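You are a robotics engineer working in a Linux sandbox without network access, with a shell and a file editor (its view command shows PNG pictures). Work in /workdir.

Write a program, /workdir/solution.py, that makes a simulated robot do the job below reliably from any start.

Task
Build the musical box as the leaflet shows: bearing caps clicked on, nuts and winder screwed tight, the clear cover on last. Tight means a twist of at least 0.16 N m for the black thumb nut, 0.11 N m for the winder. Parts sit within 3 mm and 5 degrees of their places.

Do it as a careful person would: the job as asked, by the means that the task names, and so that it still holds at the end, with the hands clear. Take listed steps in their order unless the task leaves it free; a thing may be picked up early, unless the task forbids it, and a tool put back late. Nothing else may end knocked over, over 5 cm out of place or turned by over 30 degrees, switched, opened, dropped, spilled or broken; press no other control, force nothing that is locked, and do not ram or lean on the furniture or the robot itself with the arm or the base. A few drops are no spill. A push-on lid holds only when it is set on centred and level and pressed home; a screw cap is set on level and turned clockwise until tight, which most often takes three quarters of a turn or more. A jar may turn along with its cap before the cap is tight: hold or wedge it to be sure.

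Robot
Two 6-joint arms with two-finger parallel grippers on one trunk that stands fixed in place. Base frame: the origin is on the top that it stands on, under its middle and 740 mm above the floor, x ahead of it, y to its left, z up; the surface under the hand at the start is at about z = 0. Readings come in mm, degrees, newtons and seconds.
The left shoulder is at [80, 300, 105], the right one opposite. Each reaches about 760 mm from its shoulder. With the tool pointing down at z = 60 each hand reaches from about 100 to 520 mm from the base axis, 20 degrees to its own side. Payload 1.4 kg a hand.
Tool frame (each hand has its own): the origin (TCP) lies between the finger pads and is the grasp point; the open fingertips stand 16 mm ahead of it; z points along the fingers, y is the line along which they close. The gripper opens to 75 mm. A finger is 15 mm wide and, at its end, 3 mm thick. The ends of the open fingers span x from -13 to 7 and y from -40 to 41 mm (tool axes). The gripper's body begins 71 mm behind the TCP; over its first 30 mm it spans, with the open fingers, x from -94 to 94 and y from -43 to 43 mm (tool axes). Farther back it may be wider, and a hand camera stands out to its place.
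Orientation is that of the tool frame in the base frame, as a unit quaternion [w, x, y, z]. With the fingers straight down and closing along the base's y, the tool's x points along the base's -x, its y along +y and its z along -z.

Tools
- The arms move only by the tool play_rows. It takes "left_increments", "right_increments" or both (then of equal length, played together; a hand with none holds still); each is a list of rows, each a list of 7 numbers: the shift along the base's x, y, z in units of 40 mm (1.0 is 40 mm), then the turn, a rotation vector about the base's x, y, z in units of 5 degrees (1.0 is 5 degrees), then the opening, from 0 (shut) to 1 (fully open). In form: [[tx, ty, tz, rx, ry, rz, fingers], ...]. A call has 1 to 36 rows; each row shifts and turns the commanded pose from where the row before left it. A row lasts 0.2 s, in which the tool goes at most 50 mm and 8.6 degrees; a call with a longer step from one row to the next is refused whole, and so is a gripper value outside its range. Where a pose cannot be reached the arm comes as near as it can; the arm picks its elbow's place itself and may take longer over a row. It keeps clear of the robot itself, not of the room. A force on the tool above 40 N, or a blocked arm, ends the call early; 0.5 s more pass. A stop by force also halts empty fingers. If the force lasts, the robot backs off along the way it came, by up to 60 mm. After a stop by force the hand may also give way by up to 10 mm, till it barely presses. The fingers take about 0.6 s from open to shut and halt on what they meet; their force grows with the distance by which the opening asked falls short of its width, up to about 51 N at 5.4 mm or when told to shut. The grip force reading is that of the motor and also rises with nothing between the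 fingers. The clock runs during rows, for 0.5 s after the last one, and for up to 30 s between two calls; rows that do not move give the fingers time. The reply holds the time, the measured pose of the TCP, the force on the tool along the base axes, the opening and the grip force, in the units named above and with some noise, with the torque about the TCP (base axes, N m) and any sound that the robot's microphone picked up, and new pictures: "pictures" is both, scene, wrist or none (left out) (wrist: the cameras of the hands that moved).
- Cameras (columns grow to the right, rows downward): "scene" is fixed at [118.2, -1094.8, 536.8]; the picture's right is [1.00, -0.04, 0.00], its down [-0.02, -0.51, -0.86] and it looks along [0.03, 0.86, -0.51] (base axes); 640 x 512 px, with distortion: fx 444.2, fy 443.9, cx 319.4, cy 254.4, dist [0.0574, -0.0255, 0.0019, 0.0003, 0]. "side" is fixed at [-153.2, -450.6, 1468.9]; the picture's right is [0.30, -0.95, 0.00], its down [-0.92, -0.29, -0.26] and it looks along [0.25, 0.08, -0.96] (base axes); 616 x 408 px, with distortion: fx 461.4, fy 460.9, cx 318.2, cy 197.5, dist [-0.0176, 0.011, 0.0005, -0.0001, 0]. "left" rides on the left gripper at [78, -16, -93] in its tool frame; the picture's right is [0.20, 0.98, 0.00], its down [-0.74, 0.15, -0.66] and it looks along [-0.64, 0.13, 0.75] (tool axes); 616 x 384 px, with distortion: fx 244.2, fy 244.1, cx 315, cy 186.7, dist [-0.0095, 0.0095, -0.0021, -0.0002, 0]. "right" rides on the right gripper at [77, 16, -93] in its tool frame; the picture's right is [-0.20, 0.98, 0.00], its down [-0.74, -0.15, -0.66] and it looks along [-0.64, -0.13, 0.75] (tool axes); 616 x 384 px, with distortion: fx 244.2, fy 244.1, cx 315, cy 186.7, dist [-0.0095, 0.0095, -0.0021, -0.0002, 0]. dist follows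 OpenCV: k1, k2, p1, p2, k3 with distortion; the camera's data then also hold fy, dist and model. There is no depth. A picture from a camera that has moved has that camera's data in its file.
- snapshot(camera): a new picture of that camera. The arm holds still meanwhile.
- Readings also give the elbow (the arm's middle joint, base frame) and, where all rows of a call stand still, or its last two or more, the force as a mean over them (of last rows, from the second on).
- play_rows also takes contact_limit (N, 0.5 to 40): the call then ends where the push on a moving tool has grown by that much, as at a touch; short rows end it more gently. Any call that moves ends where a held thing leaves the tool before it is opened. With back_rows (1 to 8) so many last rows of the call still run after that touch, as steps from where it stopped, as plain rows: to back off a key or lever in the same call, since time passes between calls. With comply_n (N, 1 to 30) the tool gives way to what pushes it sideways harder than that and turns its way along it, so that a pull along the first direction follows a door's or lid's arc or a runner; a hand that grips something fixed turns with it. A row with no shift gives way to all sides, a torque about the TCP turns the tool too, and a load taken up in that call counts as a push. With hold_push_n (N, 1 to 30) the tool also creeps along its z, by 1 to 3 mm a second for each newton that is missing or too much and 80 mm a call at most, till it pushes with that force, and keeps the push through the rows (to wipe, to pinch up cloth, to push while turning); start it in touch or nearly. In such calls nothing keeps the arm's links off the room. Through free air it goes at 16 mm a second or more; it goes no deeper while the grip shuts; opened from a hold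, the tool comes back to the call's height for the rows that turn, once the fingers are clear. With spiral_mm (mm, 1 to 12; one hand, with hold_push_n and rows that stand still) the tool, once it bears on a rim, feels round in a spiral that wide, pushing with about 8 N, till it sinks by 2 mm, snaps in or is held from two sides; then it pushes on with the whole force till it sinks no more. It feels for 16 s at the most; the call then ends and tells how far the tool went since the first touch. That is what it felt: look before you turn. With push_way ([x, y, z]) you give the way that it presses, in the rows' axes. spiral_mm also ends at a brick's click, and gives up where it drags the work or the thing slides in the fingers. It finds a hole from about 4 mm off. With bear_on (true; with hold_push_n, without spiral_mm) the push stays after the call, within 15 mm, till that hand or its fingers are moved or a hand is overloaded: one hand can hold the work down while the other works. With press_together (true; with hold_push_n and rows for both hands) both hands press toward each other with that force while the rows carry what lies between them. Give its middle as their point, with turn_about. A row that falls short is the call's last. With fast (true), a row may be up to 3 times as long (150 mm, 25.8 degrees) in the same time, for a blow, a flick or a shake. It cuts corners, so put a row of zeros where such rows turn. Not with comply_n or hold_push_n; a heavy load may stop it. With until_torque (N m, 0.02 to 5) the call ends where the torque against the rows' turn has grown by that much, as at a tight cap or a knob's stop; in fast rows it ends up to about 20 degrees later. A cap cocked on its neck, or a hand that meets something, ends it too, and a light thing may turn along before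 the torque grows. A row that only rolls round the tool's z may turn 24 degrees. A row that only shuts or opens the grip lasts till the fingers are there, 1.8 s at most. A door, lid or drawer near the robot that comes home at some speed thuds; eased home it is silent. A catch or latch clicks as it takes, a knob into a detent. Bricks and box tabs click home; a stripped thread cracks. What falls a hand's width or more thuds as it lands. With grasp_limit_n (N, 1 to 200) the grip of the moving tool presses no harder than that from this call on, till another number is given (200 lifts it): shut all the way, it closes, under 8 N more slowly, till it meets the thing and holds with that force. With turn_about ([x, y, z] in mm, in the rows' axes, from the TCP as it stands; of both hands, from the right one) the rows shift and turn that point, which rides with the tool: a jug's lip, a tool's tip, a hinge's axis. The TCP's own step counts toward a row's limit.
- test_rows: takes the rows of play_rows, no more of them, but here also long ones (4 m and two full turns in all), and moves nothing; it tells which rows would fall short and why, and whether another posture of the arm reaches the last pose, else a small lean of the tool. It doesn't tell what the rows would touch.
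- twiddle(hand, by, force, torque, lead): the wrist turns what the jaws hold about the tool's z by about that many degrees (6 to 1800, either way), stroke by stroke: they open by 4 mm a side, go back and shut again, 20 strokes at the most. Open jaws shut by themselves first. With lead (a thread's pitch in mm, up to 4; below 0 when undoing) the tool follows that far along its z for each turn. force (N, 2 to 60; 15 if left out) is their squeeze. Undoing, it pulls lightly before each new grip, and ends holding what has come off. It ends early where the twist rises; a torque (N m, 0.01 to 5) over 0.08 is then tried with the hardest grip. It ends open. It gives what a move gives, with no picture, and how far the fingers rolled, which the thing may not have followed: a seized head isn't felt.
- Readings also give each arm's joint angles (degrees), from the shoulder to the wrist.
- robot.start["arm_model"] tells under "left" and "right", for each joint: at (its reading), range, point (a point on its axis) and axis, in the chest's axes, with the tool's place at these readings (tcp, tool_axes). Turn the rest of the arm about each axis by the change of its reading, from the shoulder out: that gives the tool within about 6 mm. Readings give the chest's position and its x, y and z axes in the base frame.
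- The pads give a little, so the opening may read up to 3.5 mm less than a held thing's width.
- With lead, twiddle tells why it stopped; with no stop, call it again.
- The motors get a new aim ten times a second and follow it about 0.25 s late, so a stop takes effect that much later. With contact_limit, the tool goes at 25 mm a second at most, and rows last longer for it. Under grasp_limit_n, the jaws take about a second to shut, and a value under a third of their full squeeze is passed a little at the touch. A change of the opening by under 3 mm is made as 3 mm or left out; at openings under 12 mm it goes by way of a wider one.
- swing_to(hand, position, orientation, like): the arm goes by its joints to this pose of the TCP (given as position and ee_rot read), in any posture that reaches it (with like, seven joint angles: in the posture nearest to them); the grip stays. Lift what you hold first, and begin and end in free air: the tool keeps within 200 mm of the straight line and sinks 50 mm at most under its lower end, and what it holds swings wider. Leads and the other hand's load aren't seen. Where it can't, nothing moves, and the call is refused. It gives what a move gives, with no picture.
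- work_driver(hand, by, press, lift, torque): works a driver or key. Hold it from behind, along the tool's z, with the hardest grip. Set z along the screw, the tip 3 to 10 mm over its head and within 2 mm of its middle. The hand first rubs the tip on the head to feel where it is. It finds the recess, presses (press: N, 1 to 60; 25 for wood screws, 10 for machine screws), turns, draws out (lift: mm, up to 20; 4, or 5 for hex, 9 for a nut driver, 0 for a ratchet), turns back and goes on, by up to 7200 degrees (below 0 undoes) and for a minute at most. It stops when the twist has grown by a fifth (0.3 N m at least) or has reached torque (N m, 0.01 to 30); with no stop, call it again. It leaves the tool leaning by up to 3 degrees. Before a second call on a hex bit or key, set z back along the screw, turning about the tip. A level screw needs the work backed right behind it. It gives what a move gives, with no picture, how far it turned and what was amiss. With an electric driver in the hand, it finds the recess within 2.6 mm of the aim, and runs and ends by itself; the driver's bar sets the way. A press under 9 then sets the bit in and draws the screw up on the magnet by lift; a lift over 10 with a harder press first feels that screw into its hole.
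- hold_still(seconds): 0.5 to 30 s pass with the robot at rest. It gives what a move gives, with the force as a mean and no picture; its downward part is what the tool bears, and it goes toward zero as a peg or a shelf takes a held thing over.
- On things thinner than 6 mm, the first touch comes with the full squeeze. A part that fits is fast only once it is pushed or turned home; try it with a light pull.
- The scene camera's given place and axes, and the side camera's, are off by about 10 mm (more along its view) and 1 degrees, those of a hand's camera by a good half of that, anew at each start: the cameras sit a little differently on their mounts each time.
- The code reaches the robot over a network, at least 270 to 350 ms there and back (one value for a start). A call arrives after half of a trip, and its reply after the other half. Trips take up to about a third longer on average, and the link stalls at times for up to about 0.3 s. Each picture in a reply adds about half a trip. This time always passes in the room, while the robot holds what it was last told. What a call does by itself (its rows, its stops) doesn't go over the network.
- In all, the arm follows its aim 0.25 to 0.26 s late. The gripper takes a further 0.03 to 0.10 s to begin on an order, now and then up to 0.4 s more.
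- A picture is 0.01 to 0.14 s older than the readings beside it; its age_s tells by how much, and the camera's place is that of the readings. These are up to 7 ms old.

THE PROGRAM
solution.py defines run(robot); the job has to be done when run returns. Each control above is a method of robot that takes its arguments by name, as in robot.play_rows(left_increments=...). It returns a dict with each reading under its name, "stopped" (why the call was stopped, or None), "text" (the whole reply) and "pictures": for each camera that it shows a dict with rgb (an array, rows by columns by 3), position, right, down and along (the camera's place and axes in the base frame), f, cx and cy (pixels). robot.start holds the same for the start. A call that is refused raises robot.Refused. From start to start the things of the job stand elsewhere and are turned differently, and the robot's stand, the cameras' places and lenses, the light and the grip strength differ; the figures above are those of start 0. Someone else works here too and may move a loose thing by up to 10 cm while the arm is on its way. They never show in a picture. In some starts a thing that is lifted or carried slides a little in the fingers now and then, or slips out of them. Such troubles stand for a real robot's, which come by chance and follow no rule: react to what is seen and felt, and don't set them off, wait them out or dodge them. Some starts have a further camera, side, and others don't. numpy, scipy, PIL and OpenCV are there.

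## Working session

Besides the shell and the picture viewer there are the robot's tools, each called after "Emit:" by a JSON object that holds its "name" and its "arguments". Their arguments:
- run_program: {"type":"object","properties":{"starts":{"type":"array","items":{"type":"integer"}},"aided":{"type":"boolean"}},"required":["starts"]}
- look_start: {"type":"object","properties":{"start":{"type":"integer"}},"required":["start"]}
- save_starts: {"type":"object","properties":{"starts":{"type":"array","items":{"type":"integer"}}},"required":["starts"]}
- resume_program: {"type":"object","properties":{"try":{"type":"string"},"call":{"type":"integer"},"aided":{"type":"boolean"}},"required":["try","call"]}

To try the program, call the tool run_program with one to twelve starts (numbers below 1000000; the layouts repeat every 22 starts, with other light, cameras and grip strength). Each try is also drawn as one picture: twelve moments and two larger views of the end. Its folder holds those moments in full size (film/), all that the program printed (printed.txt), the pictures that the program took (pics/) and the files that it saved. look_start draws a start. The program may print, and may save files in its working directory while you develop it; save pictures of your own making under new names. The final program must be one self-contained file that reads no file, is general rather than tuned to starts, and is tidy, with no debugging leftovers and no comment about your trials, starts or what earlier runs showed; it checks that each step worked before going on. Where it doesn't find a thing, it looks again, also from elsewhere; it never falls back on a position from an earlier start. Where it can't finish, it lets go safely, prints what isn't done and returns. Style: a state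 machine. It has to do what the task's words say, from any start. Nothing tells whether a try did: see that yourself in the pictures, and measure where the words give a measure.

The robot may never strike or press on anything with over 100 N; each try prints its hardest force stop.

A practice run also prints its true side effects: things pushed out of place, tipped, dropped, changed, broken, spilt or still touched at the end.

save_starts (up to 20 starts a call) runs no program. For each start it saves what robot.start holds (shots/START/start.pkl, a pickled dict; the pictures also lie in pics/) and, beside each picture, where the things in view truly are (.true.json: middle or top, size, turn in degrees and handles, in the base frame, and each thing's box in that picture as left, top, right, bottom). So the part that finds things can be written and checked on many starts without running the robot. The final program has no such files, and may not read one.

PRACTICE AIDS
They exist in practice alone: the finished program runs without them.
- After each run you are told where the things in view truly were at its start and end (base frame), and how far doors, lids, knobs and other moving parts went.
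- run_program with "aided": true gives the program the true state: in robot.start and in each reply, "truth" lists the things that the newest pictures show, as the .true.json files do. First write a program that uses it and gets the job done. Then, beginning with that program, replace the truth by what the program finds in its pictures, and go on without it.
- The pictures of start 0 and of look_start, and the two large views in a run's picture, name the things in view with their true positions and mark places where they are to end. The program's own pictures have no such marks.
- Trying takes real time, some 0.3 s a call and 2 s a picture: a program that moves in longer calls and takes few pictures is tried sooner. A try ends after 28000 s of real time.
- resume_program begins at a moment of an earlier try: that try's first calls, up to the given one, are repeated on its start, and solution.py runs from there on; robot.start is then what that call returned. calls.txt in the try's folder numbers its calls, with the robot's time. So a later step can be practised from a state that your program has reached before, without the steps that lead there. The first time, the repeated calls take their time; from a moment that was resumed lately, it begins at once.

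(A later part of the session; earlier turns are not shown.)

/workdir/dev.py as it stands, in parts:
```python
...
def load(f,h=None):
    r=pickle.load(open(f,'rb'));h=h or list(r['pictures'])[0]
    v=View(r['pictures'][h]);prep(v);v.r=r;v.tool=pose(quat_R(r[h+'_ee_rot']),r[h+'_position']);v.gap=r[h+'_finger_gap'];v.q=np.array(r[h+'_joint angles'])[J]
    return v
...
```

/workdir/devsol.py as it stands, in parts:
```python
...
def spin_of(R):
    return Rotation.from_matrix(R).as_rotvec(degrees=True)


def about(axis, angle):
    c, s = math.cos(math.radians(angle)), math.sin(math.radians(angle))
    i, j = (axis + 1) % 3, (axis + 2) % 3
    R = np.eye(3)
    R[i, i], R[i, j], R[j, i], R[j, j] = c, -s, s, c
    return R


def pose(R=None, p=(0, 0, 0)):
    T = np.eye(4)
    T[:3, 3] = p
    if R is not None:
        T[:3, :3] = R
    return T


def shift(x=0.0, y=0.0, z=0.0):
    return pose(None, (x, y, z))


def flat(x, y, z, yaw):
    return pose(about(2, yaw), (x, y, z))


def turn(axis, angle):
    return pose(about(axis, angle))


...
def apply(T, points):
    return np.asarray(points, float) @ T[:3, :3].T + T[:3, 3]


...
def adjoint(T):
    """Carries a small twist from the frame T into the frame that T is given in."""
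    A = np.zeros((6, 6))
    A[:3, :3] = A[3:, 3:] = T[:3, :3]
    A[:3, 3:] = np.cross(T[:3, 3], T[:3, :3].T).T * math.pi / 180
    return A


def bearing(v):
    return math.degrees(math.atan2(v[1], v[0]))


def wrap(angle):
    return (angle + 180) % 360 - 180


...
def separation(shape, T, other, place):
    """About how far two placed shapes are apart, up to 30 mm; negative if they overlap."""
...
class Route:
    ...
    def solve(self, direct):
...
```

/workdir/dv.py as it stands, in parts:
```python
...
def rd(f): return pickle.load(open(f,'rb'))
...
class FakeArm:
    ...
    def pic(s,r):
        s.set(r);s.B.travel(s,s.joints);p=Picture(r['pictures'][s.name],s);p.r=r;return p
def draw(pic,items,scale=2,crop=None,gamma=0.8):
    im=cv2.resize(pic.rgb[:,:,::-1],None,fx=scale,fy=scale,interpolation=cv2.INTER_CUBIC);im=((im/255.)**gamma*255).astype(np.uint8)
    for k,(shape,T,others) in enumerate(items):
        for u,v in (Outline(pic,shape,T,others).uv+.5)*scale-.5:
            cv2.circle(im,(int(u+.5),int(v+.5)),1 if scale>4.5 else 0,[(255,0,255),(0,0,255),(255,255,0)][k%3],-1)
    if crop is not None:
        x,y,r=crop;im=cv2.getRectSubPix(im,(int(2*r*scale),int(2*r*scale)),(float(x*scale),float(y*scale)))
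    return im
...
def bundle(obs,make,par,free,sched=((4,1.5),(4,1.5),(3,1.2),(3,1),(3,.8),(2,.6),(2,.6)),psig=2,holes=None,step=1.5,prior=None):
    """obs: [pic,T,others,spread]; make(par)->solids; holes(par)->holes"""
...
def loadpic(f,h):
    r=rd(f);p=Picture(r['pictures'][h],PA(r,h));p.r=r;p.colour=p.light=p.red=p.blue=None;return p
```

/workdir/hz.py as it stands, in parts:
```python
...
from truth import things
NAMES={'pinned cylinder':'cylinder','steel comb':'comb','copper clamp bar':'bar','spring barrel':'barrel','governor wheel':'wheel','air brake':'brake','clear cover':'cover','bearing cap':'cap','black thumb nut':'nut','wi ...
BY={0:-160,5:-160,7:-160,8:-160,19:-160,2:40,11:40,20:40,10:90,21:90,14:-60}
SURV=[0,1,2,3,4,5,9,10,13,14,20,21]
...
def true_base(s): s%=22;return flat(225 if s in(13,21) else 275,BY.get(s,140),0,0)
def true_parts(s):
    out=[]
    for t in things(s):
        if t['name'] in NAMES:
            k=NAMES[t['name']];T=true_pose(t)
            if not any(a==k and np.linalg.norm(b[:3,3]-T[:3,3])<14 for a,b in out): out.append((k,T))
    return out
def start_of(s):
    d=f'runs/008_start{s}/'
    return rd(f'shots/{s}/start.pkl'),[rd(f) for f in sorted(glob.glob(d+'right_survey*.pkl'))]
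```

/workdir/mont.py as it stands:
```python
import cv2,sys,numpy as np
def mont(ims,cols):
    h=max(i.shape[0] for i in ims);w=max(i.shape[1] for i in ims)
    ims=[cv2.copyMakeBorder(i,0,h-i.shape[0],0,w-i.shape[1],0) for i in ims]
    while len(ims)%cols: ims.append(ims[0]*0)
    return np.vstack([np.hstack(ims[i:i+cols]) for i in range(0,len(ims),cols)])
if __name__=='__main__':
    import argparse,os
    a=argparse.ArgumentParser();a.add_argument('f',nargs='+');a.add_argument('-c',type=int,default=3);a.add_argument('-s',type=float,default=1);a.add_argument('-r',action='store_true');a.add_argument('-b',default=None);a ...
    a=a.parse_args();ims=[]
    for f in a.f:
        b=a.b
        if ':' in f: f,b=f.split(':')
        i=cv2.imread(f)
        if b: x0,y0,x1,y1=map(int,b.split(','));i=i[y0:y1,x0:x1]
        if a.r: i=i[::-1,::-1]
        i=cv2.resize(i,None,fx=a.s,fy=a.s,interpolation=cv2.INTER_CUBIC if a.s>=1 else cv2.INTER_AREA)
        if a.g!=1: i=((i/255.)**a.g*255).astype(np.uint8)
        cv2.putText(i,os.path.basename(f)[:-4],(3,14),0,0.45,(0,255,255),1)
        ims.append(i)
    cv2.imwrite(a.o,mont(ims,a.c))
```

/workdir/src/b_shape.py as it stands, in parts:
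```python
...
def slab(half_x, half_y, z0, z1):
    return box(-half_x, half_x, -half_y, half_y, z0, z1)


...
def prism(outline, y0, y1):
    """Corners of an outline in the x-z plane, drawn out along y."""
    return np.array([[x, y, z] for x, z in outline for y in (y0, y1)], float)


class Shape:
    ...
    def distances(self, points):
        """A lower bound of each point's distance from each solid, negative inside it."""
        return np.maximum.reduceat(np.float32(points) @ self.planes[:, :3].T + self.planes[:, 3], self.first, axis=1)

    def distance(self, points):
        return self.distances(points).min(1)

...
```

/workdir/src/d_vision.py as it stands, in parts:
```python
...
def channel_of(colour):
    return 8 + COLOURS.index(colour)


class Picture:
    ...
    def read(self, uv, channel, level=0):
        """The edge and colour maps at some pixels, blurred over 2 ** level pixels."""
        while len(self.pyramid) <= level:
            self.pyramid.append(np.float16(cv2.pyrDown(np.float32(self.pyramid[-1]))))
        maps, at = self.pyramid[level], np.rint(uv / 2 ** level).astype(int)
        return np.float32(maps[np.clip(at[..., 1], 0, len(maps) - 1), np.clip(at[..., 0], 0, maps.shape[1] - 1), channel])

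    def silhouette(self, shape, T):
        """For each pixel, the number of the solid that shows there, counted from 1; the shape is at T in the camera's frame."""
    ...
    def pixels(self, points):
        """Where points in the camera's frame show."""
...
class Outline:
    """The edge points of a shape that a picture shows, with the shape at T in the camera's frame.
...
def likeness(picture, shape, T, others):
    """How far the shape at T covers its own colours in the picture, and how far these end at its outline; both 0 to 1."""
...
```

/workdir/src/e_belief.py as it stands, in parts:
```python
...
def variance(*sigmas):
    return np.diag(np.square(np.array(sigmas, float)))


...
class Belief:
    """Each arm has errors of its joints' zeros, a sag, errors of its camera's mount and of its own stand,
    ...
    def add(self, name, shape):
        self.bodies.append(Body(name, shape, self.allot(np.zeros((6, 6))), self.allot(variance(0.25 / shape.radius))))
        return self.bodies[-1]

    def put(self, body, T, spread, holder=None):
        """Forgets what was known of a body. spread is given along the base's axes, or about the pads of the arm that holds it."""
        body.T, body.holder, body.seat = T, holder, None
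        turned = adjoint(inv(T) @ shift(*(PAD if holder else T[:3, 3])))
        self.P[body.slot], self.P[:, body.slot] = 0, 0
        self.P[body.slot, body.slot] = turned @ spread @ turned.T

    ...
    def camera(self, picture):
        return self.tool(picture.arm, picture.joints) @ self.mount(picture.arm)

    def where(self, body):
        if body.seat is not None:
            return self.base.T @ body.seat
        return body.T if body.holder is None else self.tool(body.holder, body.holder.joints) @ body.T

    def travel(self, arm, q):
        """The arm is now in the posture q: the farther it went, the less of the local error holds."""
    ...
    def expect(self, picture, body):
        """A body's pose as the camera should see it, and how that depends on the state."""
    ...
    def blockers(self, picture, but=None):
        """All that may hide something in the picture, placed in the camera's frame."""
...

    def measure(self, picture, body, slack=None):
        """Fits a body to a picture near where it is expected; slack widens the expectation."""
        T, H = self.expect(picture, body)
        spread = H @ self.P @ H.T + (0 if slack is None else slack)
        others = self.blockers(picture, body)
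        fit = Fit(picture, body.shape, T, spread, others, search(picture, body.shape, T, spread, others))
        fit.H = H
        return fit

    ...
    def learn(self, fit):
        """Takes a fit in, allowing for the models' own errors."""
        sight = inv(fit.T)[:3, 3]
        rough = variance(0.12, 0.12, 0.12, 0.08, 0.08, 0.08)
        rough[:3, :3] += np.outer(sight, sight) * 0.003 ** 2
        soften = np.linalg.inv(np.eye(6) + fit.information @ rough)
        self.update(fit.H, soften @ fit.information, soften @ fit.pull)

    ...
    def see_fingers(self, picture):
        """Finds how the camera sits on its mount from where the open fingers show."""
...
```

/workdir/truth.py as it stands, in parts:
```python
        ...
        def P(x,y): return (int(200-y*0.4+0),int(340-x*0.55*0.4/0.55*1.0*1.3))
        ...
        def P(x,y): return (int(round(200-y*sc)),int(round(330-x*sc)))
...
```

```bash
cd /workdir; cat > src/h_find.py <<'E'


# ---------------------------------------------------------------- finding things

SIGHT, FOUND = 430.0, 0.3


class Stencil:
    """Points inside a thing as it lies, with their colours, and points just beside it: a quick test of many places."""

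    def __init__(self, shape, rest, yaws, step):
        self.rest, self.yaws, self.step = rest, np.array(yaws), step
        random, corners = np.random.default_rng(0), apply(rest, shape.corners)
        self.top, self.radius = corners[:, 2].max(), shape.radius
        heights = np.linspace(0, self.top, 12)[:, None]
        inside = {}
        for k, solid in enumerate(shape.solids):
            points = random.uniform(solid.min(0), solid.max(0), (300, 3))
            covers = shape.distances((points[:, None] + heights * rest[2, :3]).reshape(-1, 3)).reshape(300, 12, -1) < 0
            good = covers[:, 0, k] & ~np.delete(covers[..., :len(shape.solids)], k, 2)[:, 1:].any((1, 2))
            area = good.mean() * np.prod(np.sort(np.ptp(solid, axis=0))[1:])
            inside.setdefault(shape.colours[k], []).extend(points[good][:math.ceil(3 * area / step ** 2)])
        most = max(len(points) for colour, points in inside.items() if colour)
        self.inside = {channel_of(colour): apply(rest, random.permutation(points)[:24])
                       for colour, points in inside.items() if colour and len(points) > 0.35 * most}
        points = random.uniform(corners.min(0) - 3 * step, corners.max(0) + 3 * step, (900, 3)) * (1, 1, 0)
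        gaps = shape.distance(apply(inv(rest), points[:, None] + heights * Z).reshape(-1, 3)).reshape(900, 12).min(1)
        self.beside = points[(gaps > 0.7 * step) & (gaps < 2 * step)][:24]

    def best(self, picture, camera, clear, region):
        """The likeliest poses in a picture, with their scores.

        clear marks the pixels that show nothing known; region tells which places on the table come into question."""
        view, eye = inv(camera), camera[:3, 3]
        along = np.arange(-SIGHT, SIGHT, self.step)
        places = np.stack(np.meshgrid(along + eye[0], along + eye[1], [0.0]), -1).reshape(-1, 3)
        places = places[(np.linalg.norm(places - eye, axis=1) < SIGHT + self.radius / 2) & region(places)]
        middles = apply(view, places + self.top / 2 * Z)
        places, uv = (v[middles[:, 2] > 30] for v in (places, picture.pixels(middles)))
        level = int(np.clip(math.log2(self.step * picture.K[0, 0] / 500), 0, 4))
        wide = int(np.clip(math.log2(self.radius * picture.K[0, 0] / 500), 0, 6))
        tint = np.max([picture.read(uv, channel, wide) for channel in self.inside], 0)
        places = places[picture.inside(uv, -self.radius) & (tint > 0.04) & (picture.read(uv, channel_of("table"), min(wide + 2, 6)) > 0.05)]

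        def share(points, channels, unseen):
            uv = picture.pixels(apply(view, points))
            at = np.clip(np.rint(uv).astype(int), 0, (picture.width - 1, picture.height - 1))
            shown = picture.inside(uv, 0) & clear[at[..., 1], at[..., 0]]
            weight = np.where(shown, 1, 0.3)
            return (np.where(shown, np.max([picture.read(uv, c, level) for c in channels], 0), unseen) * weight).sum(1) / weight.sum(1)

        score, yaws = np.zeros(len(places)), np.zeros(len(places))
        for yaw in self.yaws:
            R = about(2, yaw)
            own = np.prod([share(places[:, None] + points @ R.T, [c], 0) for c, points in self.inside.items()], 0) ** (1 / len(self.inside))
            index = np.nonzero(own > np.maximum(score, 0.1))[0]
            beside = places[index, None] + self.beside @ R.T
            beside[..., 2] = self.top * ((places[index] - eye) @ R @ self.beside.T > 0)
            own = own[index] * (1 - share(beside, list(self.inside), 0.5)) * (0.6 + 0.4 * share(beside, [channel_of("table")], 0.5))
            better = own > score[index]
            score[index[better]], yaws[index[better]] = own[better], yaw
        found = []
        while len(found) < 4 and score.max(initial=0) > 0.05:
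            i = np.argmax(score)
            found.append((float(score[i]), flat(*places[i], yaws[i]) @ self.rest))
            score[np.linalg.norm(places - places[i], axis=1) < self.radius] = 0
        return found


def stencils(shape, rests, span, turn_step, step):
    return [Stencil(shape, rest, range(0, span, turn_step), step) for rest in rests]


UPRIGHT = [np.eye(4)]
STENCILS = {"base": stencils(BASE, UPRIGHT, 180, 10, 12), "cover": stencils(COVER, UPRIGHT, 180, 6, 8),
            "leaflet": stencils(LEAFLET, UPRIGHT, 360, 10, 20),
            "comb": stencils(COMB, [shift(z=10)], 180, 15, 8), "bar": stencils(BAR, [shift(z=10)], 180, 10, 6),
            "cylinder": stencils(CYLINDER, [shift(z=17.5)], 180, 10, 8), "barrel": stencils(BARREL, UPRIGHT, 1, 1, 4),
            "comb rest": stencils(COMB_REST, UPRIGHT, 180, 10, 7), "cylinder rest": stencils(CYLINDER_REST, UPRIGHT, 180, 10, 7),
            "brake": stencils(BRAKE, UPRIGHT, 180, 15, 3), "wheel": stencils(WHEEL, UPRIGHT, 1, 1, 3), "nut": stencils(NUT, UPRIGHT, 1, 1, 3),
            "winder": stencils(WINDER, [WINDER_LYING], 360, 20, 3), "cap": stencils(CAP, [CAP_LYING], 360, 20, 2.5)}
LOOK_ALIKE_ENDS = ("base", "comb", "cylinder")
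UNSURE_HEIGHT = {"comb": 7.0, "bar": 7.0, "cylinder": 2.5}


class Finder:
    """Looks for things in pictures and enters them in the belief."""

    def __init__(self, belief):
        self.belief = belief

    def suppose(self, body, T):
        self.belief.put(body, T, variance(60, 60, UNSURE_HEIGHT.get(body.name, 0.3), *[1.5 if body.name in UNSURE_HEIGHT else 0.3] * 2, 7))

    def merit(self, picture, body, fit):
        """How well a fit explains the picture, 0 to 1."""
        if fit.share < 0.2:
            return 0.0
        inside, ends = likeness(picture, body.shape, fit.T, self.belief.blockers(picture, body))
        fit.parts = (fit.support, inside, ends, fit.share)
        return fit.support * inside * ends * min(1.0, 0.5 + fit.share) * math.exp(-max(0.0, fit.surprise - 3) / 3)

    def crowded(self, body):
        return any(other is not body and other.T is not None and other.holder is None
                   and separation(body.shape, body.T, other.shape, self.belief.where(other)) < -4 for other in self.belief.bodies)

    def find(self, bodies, pictures, region):
        """Looks for those of the bodies whose places aren't known. Returns the ones that are still missing."""
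        belief, missing, rated = self.belief, [body for body in bodies if body.T is None], []
        if not missing:
            return []
        clear = [np.sum([picture.silhouette(*blocker) for blocker in belief.blockers(picture)], 0) == 0 for picture in pictures]
        for body in {body.name: body for body in missing}.values():
            guesses = [(score, i, T, stencil.step) for i, picture in enumerate(pictures) for stencil in STENCILS[body.name]
                       for score, T in stencil.best(picture, belief.camera(picture), clear[i], region)]
            for score, i, guess, step in sorted(guesses, key=lambda guess: -guess[0])[:10]:
                for T in [guess] + [guess @ turn(2, 180)] * (body.name in LOOK_ALIKE_ENDS):
                    self.suppose(body, T)
                    fit = belief.measure(pictures[i], body, pinned=0.6 * step)
                    rated.append((self.merit(pictures[i], body, fit), body.name, pictures[i], fit, T, score))
            body.T = None
        log_rated(self, rated, pictures)
        for merit, name, picture, fit, T, _ in sorted(rated, key=lambda entry: -entry[0]):
            body = next((body for body in missing if body.name == name and body.T is None), None)
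            if body is None or merit < FOUND:
                continue
            self.suppose(body, belief.camera(picture) @ fit.T)
            if self.crowded(body):
                body.T = None
                continue
            self.suppose(body, lying_at(belief.camera(picture), fit.T, body.shape, T))
            for other in sorted(pictures, key=lambda other: other is not picture):
                fit = belief.measure(other, body, pinned=1.0 if other is picture else None)
                if other is picture or (fit.share > 0.2 and self.merit(other, body, fit) > 0.6 * merit):
                    belief.learn(fit)
        return [body for body in missing if body.T is None]


def lying_at(camera, seen, shape, like):
    """The pose that lies as the pose like does, in the line of sight and the turn of a shape seen by a camera."""
    T, eye = camera @ seen, camera[:3, 3]
    R = about(2, spin_of(T[:3, :3] @ like[:3, :3].T)[2]) @ like[:3, :3]
    ray = apply(T, shape.centre) - eye
    return pose(R, eye + ray * (apply(like, shape.centre)[2] - eye[2]) / ray[2] - R @ shape.centre)
E
python3 - <<'E'
p='/workdir/src/e_belief.py';s=open(p).read()
s=s.replace('''    def measure(self, picture, body, slack=None):
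        """Fits a body to a picture near where it is expected; slack widens the expectation."""
        T, H = self.expect(picture, body)
        spread = H @ self.P @ H.T + (0 if slack is None else slack)
''','''    def measure(self, picture, body, pinned=None):
        """Fits a body to a picture near where it is expected; pinned tells to how many mm its line of sight is known."""
        self.travel(picture.arm, picture.joints)
        T, H = self.expect(picture, body)
        spread = H @ self.P @ H.T
        if pinned:
            across = np.linalg.svd([inv(T)[:3, 3] - body.shape.centre])[2][1:] @ adjoint(shift(*-body.shape.centre))[:3]
            spread -= spread @ across.T @ np.linalg.solve(across @ spread @ across.T + pinned ** 2 * np.eye(2), across @ spread)
''')
open(p,'w').write(s)
E
cat > t18.py <<'E'
exec(open('hz.py').read())
SH={'base':BASE,'leaflet':LEAFLET,'comb rest':COMB_REST,'cylinder rest':CYLINDER_REST,**{k:v.shape for k,v in KINDS.items()}}
V=int(os.environ.get('V',0))
def log_rated(F,rated,pictures):
    if not V: return
    for k in {r[1] for r in rated}:
        o=[]
        for m,n,p,f,T,sc in sorted([r for r in rated if r[1]==k],key=lambda r:-r[0])[:V]:
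            T=F.belief.camera(p)@f.T;n2,U=min(tp,key=lambda u:np.linalg.norm(T[:2,3]-u[1][:2,3]));d=np.linalg.norm(T[:2,3]-U[:2,3])
            o.append('%.2f[%s|%.2f]/%d:'%(m,' '.join('%d'%(100*x) for x in getattr(f,'parts',())),sc,pictures.index(p))+('%.0f,%.0f'%(d,wrap(bearing(T[:,0])-bearing(U[:,0]))) if n2==k and d<50 else n2 if d<50 else '?(%.0f,%.0f)'%tuple(T[:2,3])))
        print('   ',k,' '.join(o))
for s in map(int,sys.argv[1:]):
    start,rs=start_of(s);B=Belief();A=FakeArm(B,'right',start);A.load=None;B.see_fingers(A.pic(start));F=Finder(B)
    t=time.time();P=[A.pic(r) for r in rs];tp=true_parts(s)+[('base',true_base(s)),('leaflet',true_base(s)@shift(248,-200))]
    tp+=[('comb rest',dict(tp)['comb']@shift(20,0,-14))]
    G=[['base'],['leaflet'],['cover','comb','bar','cylinder','barrel'],['comb rest','cylinder rest'],['brake','wheel','nut','nut','winder','cap','cap']]
    G=[[B.add(k,SH[k]) for k in g] for g in G];B.base=G[0][0];print('start',s);tt=[]
    for g in G:
        t=time.time();F.find(g,P,(lambda x:x[:,0]>-60) if B.base.T is None else lambda x:(x[:,0]>-60)&(x[:,1]<B.base.T[1,3]+130));tt.append('%.0f'%(time.time()-t))
    o=[]
    for b in B.bodies:
        if b.T is None: o.append(b.name+':MISSING');continue
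        T=true_base(s)@inv(B.base.T)@b.T if B.base.T is not None else b.T
        c=[U for n,U in tp if n==b.name]
        if not c: o.append(b.name+':(%.0f,%.0f,%.0f)'%(*T[:2,3],bearing(T[:,0])));continue
        U=min(c,key=lambda U:np.linalg.norm(T[:2,3]-U[:2,3]));a=wrap(bearing(T[:,0])-bearing(U[:,0]))
        if b.name in('nut','wheel','barrel'):a=0
        if b.name in('bar','brake','cover','comb rest'):a=wrap(2*a)/2
        d=np.linalg.norm(T[:2,3]-U[:2,3]);o.append(b.name+':%.0f,%.0f,%.0f'%(d,T[2,3]-U[2,3],a)+('!!!' if d>10 or abs(a)>10 else ''))
    print('  ',tt,' '.join(o),flush=True)
    pickle.dump((B,A,[(p.r) for p in P]),open(f'v/surv{s}.pkl','wb')) if 0 else 0
E
V=5 MODS=abcdefgh python3 t18.py 0 4
```

```text
start 0
    base 0.34[59 89 77 32|0.51]/5:29,-4 0.19[24 86 98 43|0.51]/5:29,176 0.16[27 66 91 66|0.70]/3:21,176 0.11[23 68 70 87|0.72]/2:?(287,-212) 0.11[26 63 63 91|0.72]/2:?(290,-218)
    leaflet 0.20[57 58 86 20|0.38]/1:?(515,-562) 0.20[55 59 74 30|0.41]/3:nut 0.14[47 45 88 26|0.45]/7:?(505,-556) 0.07[24 36 85 39|0.39]/6:?(490,-152) 0.06[21 47 78 23|0.53]/3:?(398,-197)
    barrel 0.59[75 77 100 67|0.88]/2:10,-92 0.53[71 73 100 88|0.94]/1:10,-93 0.52[68 75 100 88|0.97]/0:11,-94 0.17[37 66 96 88|0.24]/0:21,-93 0.11[27 59 88 79|0.26]/2:24,-94
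    bar 0.62[75 88 92 100|0.88]/8:10,-1 0.58[73 89 87 100|0.86]/7:11,-1 0.56[72 80 95 100|0.77]/1:10,-1 0.54[71 84 90 76|0.77]/3:11,-1 0.24[45 54 96 85|0.63]/2:41,5
    comb 0.71[74 96 99 89|0.86]/7:10,-0 0.70[72 96 99 70|0.84]/8:11,-1 0.63[65 97 98 69|0.81]/2:10,-3 0.59[63 93 99 87|0.81]/1:11,-1 0.54[57 95 99 90|0.86]/7:9,180
    cover 0.41[67 67 90 62|0.46]/7:9,-1 0.34[60 61 91 67|0.39]/6:8,-1 0.29[62 55 83 56|0.27]/2:14,-1 0.06[26 29 84 53|0.23]/5:?(431,-46) 0.05[24 35 61 42|0.23]/2:?(258,-223)
    cylinder 0.36[52 75 89 71|0.51]/1:11,-1 0.35[48 76 94 74|0.56]/0:10,-1 0.21[32 68 91 80|0.56]/0:12,177 0.17[27 67 89 79|0.51]/1:12,179 0.08[34 29 75 54|0.17]/7:?(399,-241)
    comb rest 0.34[61 67 93 37|0.59]/3:9,179 0.34[66 64 90 35|0.59]/1:9,179 0.31[62 72 89 31|0.61]/2:11,179 0.19[30 88 71 98|0.50]/1:?(52,-707) 0.18[36 50 99 97|0.71]/1:?(210,-406)
    cylinder rest 0.68[69 98 99 97|0.96]/2:?(215,-406) 0.67[68 98 99 97|0.97]/1:?(215,-406) 0.20[32 69 89 97|0.55]/0:?(222,-703) 0.19[72 38 99 31|0.54]/3:comb 0.19[58 34 100 40|0.60]/1:comb
    nut 0.57[83 67 100 67|0.92]/8:11,-172 0.53[83 63 100 67|0.93]/7:11,-171 0.51[80 63 100 67|0.90]/0:10,-31 0.46[78 58 100 68|0.93]/1:9,-31 0.35[83 62 100 67|0.43]/7:11,-171
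    winder 0.53[56 93 99 81|1.00]/8:12,-2 0.24[43 61 89 79|0.86]/3:cap 0.24[40 63 93 81|0.88]/2:cap 0.23[39 63 91 79|0.87]/1:cap 0.22[36 66 91 80|0.89]/2:cap
    brake 0.36[61 58 99 88|0.42]/1:9,179 0.35[60 57 99 86|0.79]/7:9,179 0.24[53 44 99 86|0.44]/3:9,-176 0.03[23 15 91 88|0.07]/3:23,-23 0.02[22 15 93 88|0.12]/1:33,-165
    cap 0.43[49 87 100 85|0.93]/2:10,-6 0.40[46 84 99 84|0.96]/1:8,-3 0.34[44 76 99 84|0.87]/2:11,5 0.30[42 71 99 84|0.79]/1:9,3 0.30[46 64 99 83|0.92]/3:8,-0
    wheel 0.58[71 80 100 100|0.81]/8:10,-64 0.55[64 86 100 95|0.91]/1:11,-63 0.55[66 81 100 95|0.87]/2:11,-63 0.51[62 82 99 81|0.82]/7:8,-60 0.19[34 71 78 77|0.57]/8:?(530,-555)
   ['6', '1', '15', '6', '25'] base:0,0,0 leaflet:MISSING cover:1,-1,0 comb:1,-0,0 bar:1,-1,0 cylinder:3,2,-0 barrel:2,1,0 comb rest:1,-0,0 cylinder rest:(219,-401,90) brake:1,-0,1 wheel:1,0,0 nut:1,-0,0 nut:1,-0,0 winder:2,0,-2 cap:2,0,-3 cap:1,0,-2
start 4
    base 0.59[67 89 98 53|0.58]/5:14,3 0.48[67 93 97 77|0.70]/6:8,3 0.42[53 88 98 41|0.58]/5:13,-177 0.20[35 88 83 86|0.67]/4:43,-179 0.13[29 52 82 88|0.67]/4:6,3
    leaflet 0.19[64 52 72 27|0.35]/6:?(513,-360) 0.06[44 19 83 27|0.48]/7:bar 0.05[13 44 80 47|0.54]/2:bar 0.05[19 34 83 36|0.52]/3:?(486,-214) 0.03[36 10 81 37|0.61]/3:cylinder
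    barrel 0.57[71 79 100 87|0.96]/2:8,-40 0.56[73 76 100 88|0.96]/3:10,-40 0.55[75 83 100 37|0.67]/4:9,-41 0.08[33 23 97 88|0.25]/4:?(-44,45) 0.05[20 49 59 38|0.31]/4:27,-40
    bar 0.63[76 94 85 100|0.86]/7:10,1 0.62[78 90 87 87|0.82]/6:8,0 0.58[77 83 88 100|0.78]/2:12,1 0.53[76 87 79 63|0.65]/5:16,0 0.14[31 44 97 88|0.60]/3:31,-1
    comb 0.72[75 95 99 55|0.66]/7:9,0 0.66[68 96 99 80|0.86]/6:9,1 0.63[66 95 99 88|0.85]/2:11,2 0.61[66 92 99 65|0.81]/5:9,0 0.60[61 97 99 78|0.86]/6:9,-178
    cover 0.21[63 53 62 49|0.30]/5:12,1 0.05[21 47 52 53|0.28]/6:?(367,90) 0.04[16 31 70 70|0.24]/6:?(324,-65) 0.04[20 32 69 26|0.30]/2:wheel 0.03[15 28 69 38|0.26]/5:?(269,2)
    cylinder 0.60[77 86 89 60|0.54]/6:9,1 0.56[66 90 93 82|0.46]/4:9,-4 0.50[73 90 94 71|0.53]/5:9,1 0.48[65 80 90 62|0.35]/2:7,-2 0.41[58 78 88 70|0.36]/3:9,-1
    comb rest 0.40[71 88 96 29|0.53]/4:8,-180 0.38[66 64 92 44|0.55]/2:8,-180 0.33[69 58 93 38|0.48]/6:9,-180 0.26[65 69 95 35|0.55]/5:10,-179 0.23[40 57 97 72|0.72]/4:cylinder
    cylinder rest 0.61[66 97 93 62|0.86]/5:?(210,-62) 0.58[61 96 96 88|0.84]/4:?(210,-63) 0.56[62 95 94 89|0.85]/3:?(208,-63) 0.26[42 75 81 95|0.51]/2:?(265,-398) 0.23[58 41 98 45|0.56]/4:comb
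    nut 0.69[84 81 100 68|0.99]/7:10,20 0.65[83 78 99 68|0.96]/3:8,-38 0.60[83 72 99 67|0.93]/6:11,19 0.60[79 84 93 44|0.71]/5:15,20 0.57[77 73 99 49|0.85]/4:8,-37
    winder 0.54[62 87 99 81|0.96]/7:8,2 0.50[58 84 99 78|1.00]/2:7,2 0.45[55 80 99 78|0.96]/3:8,7 0.41[45 97 92 78|1.00]/6:33,-107 0.25[52 50 93 83|0.75]/2:cap
    brake 0.43[64 72 92 87|0.67]/7:11,1 0.43[60 71 99 85|0.73]/5:14,0 0.12[38 42 76 89|0.21]/5:17,58 0.08[31 33 72 71|0.30]/7:35,-47 0.06[33 44 82 88|0.17]/5:13,60
    cap 0.44[64 68 100 85|0.88]/3:7,-0 0.44[53 80 100 86|0.86]/2:4,6 0.28[42 68 97 85|0.80]/3:winder 0.23[35 67 96 84|0.74]/2:winder 0.20[29 76 85 85|0.75]/7:winder
    wheel 0.68[74 91 100 100|0.94]/3:8,-22 0.67[72 92 100 95|0.92]/4:8,-22 0.23[37 87 68 95|0.62]/7:?(537,-248) 0.21[35 92 62 95|0.60]/6:?(530,-247) 0.18[31 84 66 95|0.52]/7:?(534,-174)
   ['6', '1', '14', '5', '19'] base:0,0,0 leaflet:MISSING cover:MISSING comb:2,-1,0 bar:2,-1,1 cylinder:2,0,1 barrel:2,-1,0 comb rest:2,-1,0 cylinder rest:(214,-70,92) brake:2,-0,-1 wheel:1,-1,0 nut:2,-1,0 nut:2,-0,0 winder:2,-1,2 cap:2,-1,1 cap:3,-1,6
```

```bash
cd /workdir; cat > t19.py <<'E'
exec(open('hz.py').read())
SH={'base':BASE,'leaflet':LEAFLET,'comb rest':COMB_REST,'cylinder rest':CYLINDER_REST,**{k:v.shape for k,v in KINDS.items()}}
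def log_rated(*a):pass
# truth-seeded observation sets for model refinement
OBS={}
for s in SURV:
    start,rs=start_of(s);B=Belief();A=FakeArm(B,'right',start);A.load=None;B.see_fingers(A.pic(start));F=Finder(B);P=[A.pic(r) for r in rs]
    B.base=B.add('base',BASE);B.put(B.base,true_base(s),variance(1,1,.3,.1,.1,.3));tp=true_parts(s)
    for k,T in tp: B.put(B.add(k,KINDS[k].shape),T,variance(1,1,.4,.4,.6,2))
    for p in P[5:]+P[:5]:
        for b in sorted(B.bodies,key=lambda b:-b.shape.radius):
            if b.name in('cover','cap','winder','nut','brake') or np.linalg.norm(B.expect(p,b)[0][:3,3])>420:continue
            f=B.measure(p,b)
            if f.share>.3 and f.support>.5: B.learn(f)
    B.put(B.add('comb rest',COMB_REST),dict(tp)['comb']@shift(20,0,-14),variance(1,1,.1,.1,.1,1))
    B.put(B.add('leaflet',LEAFLET),true_base(s)@shift(248,-200),variance(1,1,.1,.1,.1,1))
    F.find([B.add('cylinder rest',CYLINDER_REST)],P,lambda x:(x[:,0]>-60)&(x[:,1]<B.base.T[1,3]+130))
    for b in B.bodies:
        if b.name in('cover','comb','comb rest','cylinder rest','leaflet') and b.T is not None:
            for i,p in enumerate(P):
                T,H=B.expect(p,b);O=Outline(p,b.shape,T,B.blockers(p,b))
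                if O.share>.2 and np.linalg.norm(T[:3,3])<(500 if b.name=='leaflet' else 380):
                    OBS.setdefault(b.name,[]).append((s,i,T,[([k for k,v in {**SH,'f1':FINGER_SHAPES[1],'f-1':FINGER_SHAPES[-1],'palm':PALM}.items() if v is sh][0],U) for sh,U in B.blockers(p,b)],H@B.P@H.T))
    print(s,B.bodies[-1].T[:2,3] if B.bodies[-1].T is not None else None,flush=True)
pickle.dump(OBS,open('v/obs.pkl','wb'));print({k:len(v) for k,v in OBS.items()})
E
MODS=abcdefgh python3 t19.py
cat > t20.py <<'E'
exec(open('hz.py').read())
SH={'base':BASE,'leaflet':LEAFLET,'comb rest':COMB_REST,'cylinder rest':CYLINDER_REST,**{k:v.shape for k,v in KINDS.items()},'f1':FINGER_SHAPES[1],'f-1':FINGER_SHAPES[-1],'palm':PALM}
OBS=rd('v/obs.pkl')
def obs(name,n=14,maxd=999):
    out=[]
    for s,i,T,oth,sp in sorted(OBS[name],key=lambda o:np.linalg.norm(o[2][:3,3]))[:n]:
        p=loadpic(sorted(glob.glob(f'runs/008_start{s}/right_survey*.pkl'))[i],'right');out.append([p,T,[(SH[k],U) for k,U in oth],sp])
    return out
def crop(o,S,T,size=460):
    uv=o[0].pixels(apply(T,S.corners));uv=np.clip(uv,0,(616,384));c=(uv.max(0)+uv.min(0))/2;r=(uv.max(0)-uv.min(0)).max()*.6
    return cv2.resize(draw(o[0],[(S,T,o[2])],scale=size/2/r,crop=(c[0],c[1],r)),(size,size))
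if __name__=='__main__':
    ims=[]
    for k in('leaflet','cover','comb rest','cylinder rest'):
        for o in obs(k,8)[::4]: ims.append(crop(o,SH[k],o[1]))
    cv2.imwrite('v/a.png',mont(ims,4))
E
MODS=abcdefgh python3 t20.py
```

```text
0 [ 219.5  -400.82]
1 [106.88 -74.95]
2 [ 220.05 -241.31]
3 [ 219.48 -100.39]
4 [214.62 -69.17]
5 [ 218.92 -400.46]
9 [ 234.72 -124.12]
10 [  87.97 -114.5 ]
13 [177.92 -99.17]
14 [ 219.01 -299.77]
20 [100.25 -97.31]
21 [  83.22 -137.39]
{'comb': 47, 'cover': 13, 'comb rest': 28, 'leaflet': 25, 'cylinder rest': 33}
```

View /workdir/v/a.png

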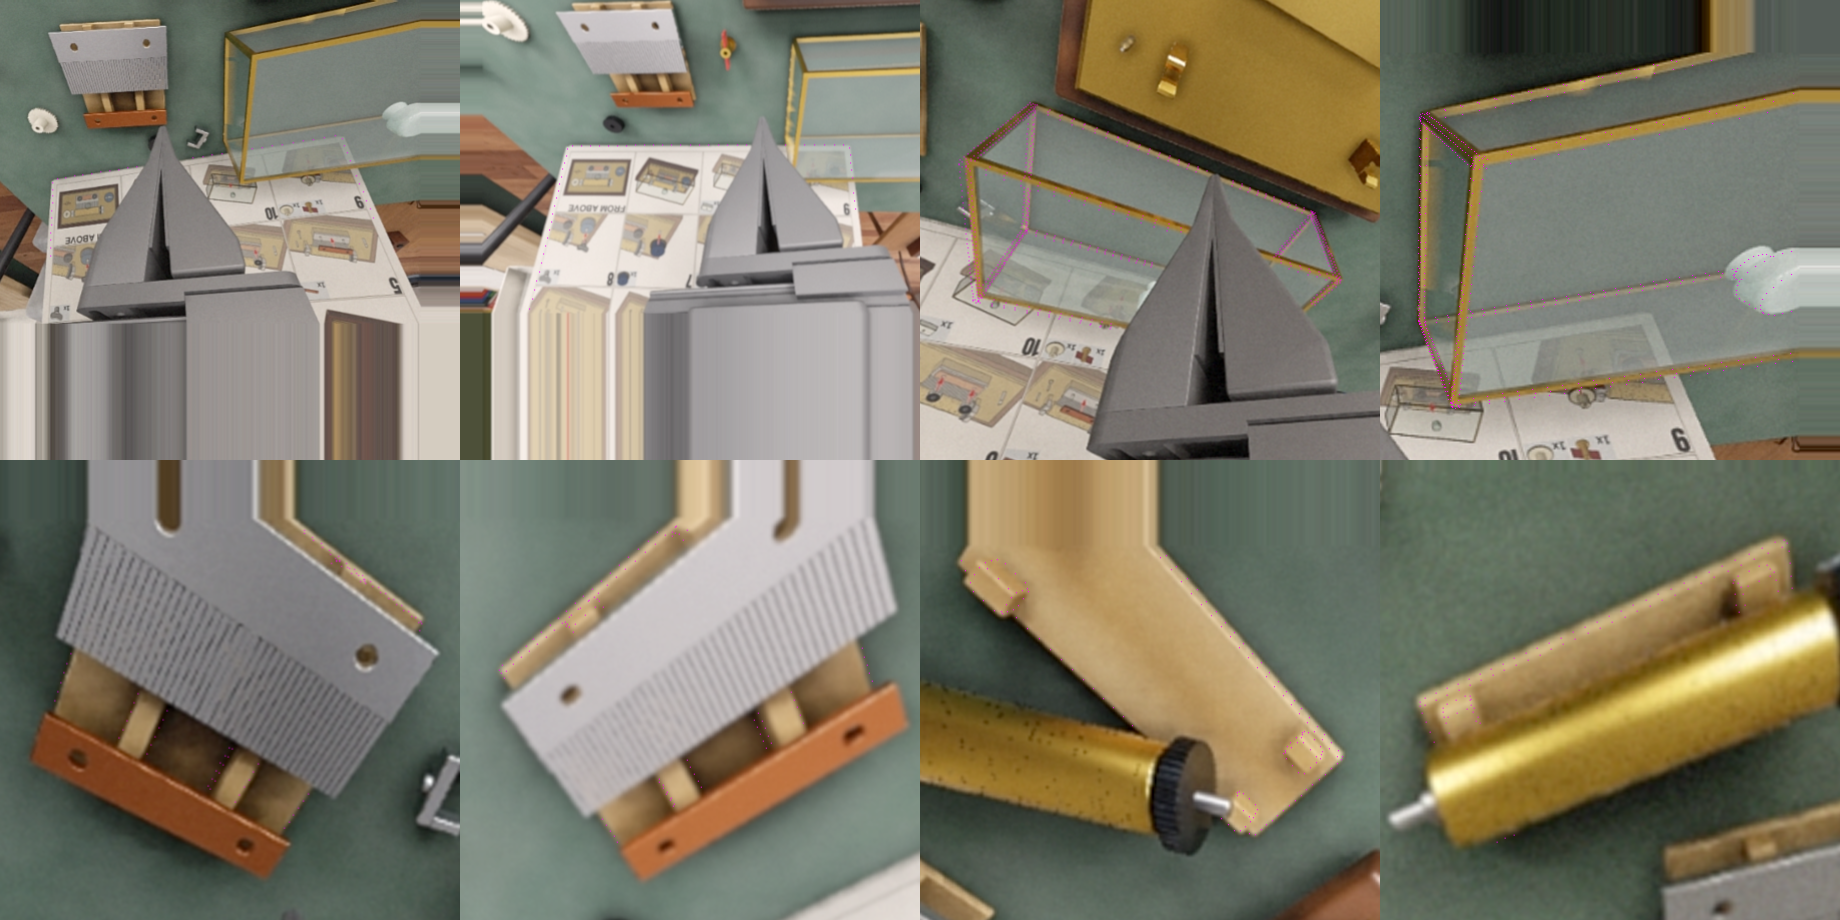

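```bash
cd /workdir; cat > t21.py <<'E'
exec(open('t20.py').read().split("if __name__")[0])
def G(p): return type('g',(),p)
def cover(p):
    g=G(p);w=g.w
    return [*[("", box((g.x-w)*s, g.x*s, -g.y, g.y, z0, z1)) for s in (1, -1) for z0,z1 in ((0,g.b), (g.h-g.t,g.h))],
            *[("", box(-g.x, g.x, (g.y-w)*s, g.y*s, z0, z1)) for s in (1, -1) for z0,z1 in ((0,g.b), (g.h-g.t,g.h))],
            *[("", box((g.x-g.v)*s, g.x*s, (g.y-g.v)*t, g.y*t, 0, g.h)) for s in (1, -1) for t in (1, -1)],("", rod(g.r1, g.h, g.z1)), ("", rod(g.r2, g.z1, g.z2))]
o=obs('cover',13)
Ts,par,S,mv=bundle(o,cover,dict(x=65,y=120,h=80,w=3,b=3,t=3,v=3,r1=7,r2=11,z1=89,z2=99),'x h w b t v r1 r2 z1 z2'.split(),step=3);ims=[crop(o[i],S,Ts[i]) for i in(0,4)]
def comb(p):
    g=G(p);return [("", box(g.x0, g.x1, -50, 50, 0, 6)), ("", box(g.x1, g.x2, -g.y, g.y, g.z0, g.z1))]
o=obs('comb',30)
for z0,z1 in((0,6),(3,6),(0,3)):
    Ts,par,S,mv=bundle(o,comb,dict(x0=-26.8,x1=-3.2,x2=27.5,y=49.5,z0=z0,z1=z1,hx=-14.75,hy=32.1,hr=3.1),'x0 x1 x2 y z0 z1 hx hy hr'.split(),holes=lambda p:[(p['hx'],s*p['hy'],6,p['hr']) for s in(1,-1)])
def crest(p):
    g=G(p);return [("", slab(g.x,45,0,g.h)), *[("", box(-g.l,g.l,g.a*s,g.b*s,g.h,14)) for s in (1, -1)]]
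o=obs('comb rest',20);Ts,par,S,mv=bundle(o,crest,dict(x=50,h=5,l=50,a=14,b=22),'x h l a b'.split());ims+=[crop(o[i],S,Ts[i]) for i in(0,4)]
def yrest(p):
    g=G(p);return [("", slab(g.x,g.y,0,g.h)), *[("", box(g.a*s,g.b*s,g.c*t,g.d*t,g.h,g.z)) for s in (1, -1) for t in (1, -1)]]
o=obs('cylinder rest',20);Ts,par,S,mv=bundle(o,yrest,dict(x=50,y=22,h=5,a=36,b=44,c=13,d=20,z=14),'x y h a b c d z'.split());ims+=[crop(o[i],S,Ts[i]) for i in(0,4)]
def leaf(p):
    g=G(p);return [("", prism([(0, 0), (4, 0), (g.x+4, 263), (g.x, 265)], -210, 210))]
o=obs('leaflet',20);Ts,par,S,mv=bundle(o,leaf,dict(x=168),['x'],step=8,psig=20);ims+=[crop(o[i],S,Ts[i]) for i in(0,4)];print(np.mean(mv,0))
cv2.imwrite('v/a.png',mont(ims,4))
E
MODS=abcdefgh python3 t21.py
```

```text
rms 0.44 support 0.66
x=65.43 h=74.42 w=3.68 b=0.42 t=0.15 v=3.39 r1=8.27 r2=11.65 z1=83.82? z2=94.22
rms 0.36 support 0.71
x0=-26.8 x1=-3.43 x2=27.44 y=49.4 z0=5.87 z1=5.82 hx=-15.13 hy=32.06 hr=2.94
rms 0.36 support 0.71
x0=-26.79 x1=-3.43 x2=27.44 y=49.4 z0=5.82 z1=5.89 hx=-15.13 hy=32.06 hr=2.94
rms 0.37 support 0.70
x0=-26.78 x1=-3.36 x2=27.56 y=49.43 z0=5.73 z1=5.81 hx=-15.09 hy=32.05 hr=2.93
rms 0.37 support 0.70
x=50.52? h=0.05 l=50.27? a=14.05 b=21.83
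rms 0.40 support 0.67
x=50.73 y=22.81 h=1.38 a=35.66 b=45.16 c=12.63 d=20.54 z=10.47
rms 0.24 support 0.82
x=156.52?
[ 0.98 -0.05  0.82 -0.01 -0.14 -0.07]
```

```bash
cd /workdir; python3 - <<'E'
import pickle,cv2,numpy as np
from mont import mont
def g(run,c,box,s):
    r=pickle.load(open(f'runs/{run}/rec/%04d.pkl'%c,'rb'))[2];im=list(r['pictures'].values())[0]['rgb'][:,:,::-1];x0,y0,x1,y1=box
    return ((cv2.resize(im[y0:y1,x0:x1],None,fx=s,fy=s,interpolation=cv2.INTER_CUBIC)/255.)**.85*255).astype(np.uint8)
cv2.imwrite('v/a.png',mont([g('011_start19',12,(200,0,420,220),2.6),g('011_start19',10,(200,0,420,220),2.6),g('010_start8',38,(380,20,600,240),2.6)],3))
E
```

```text
(no output)
```

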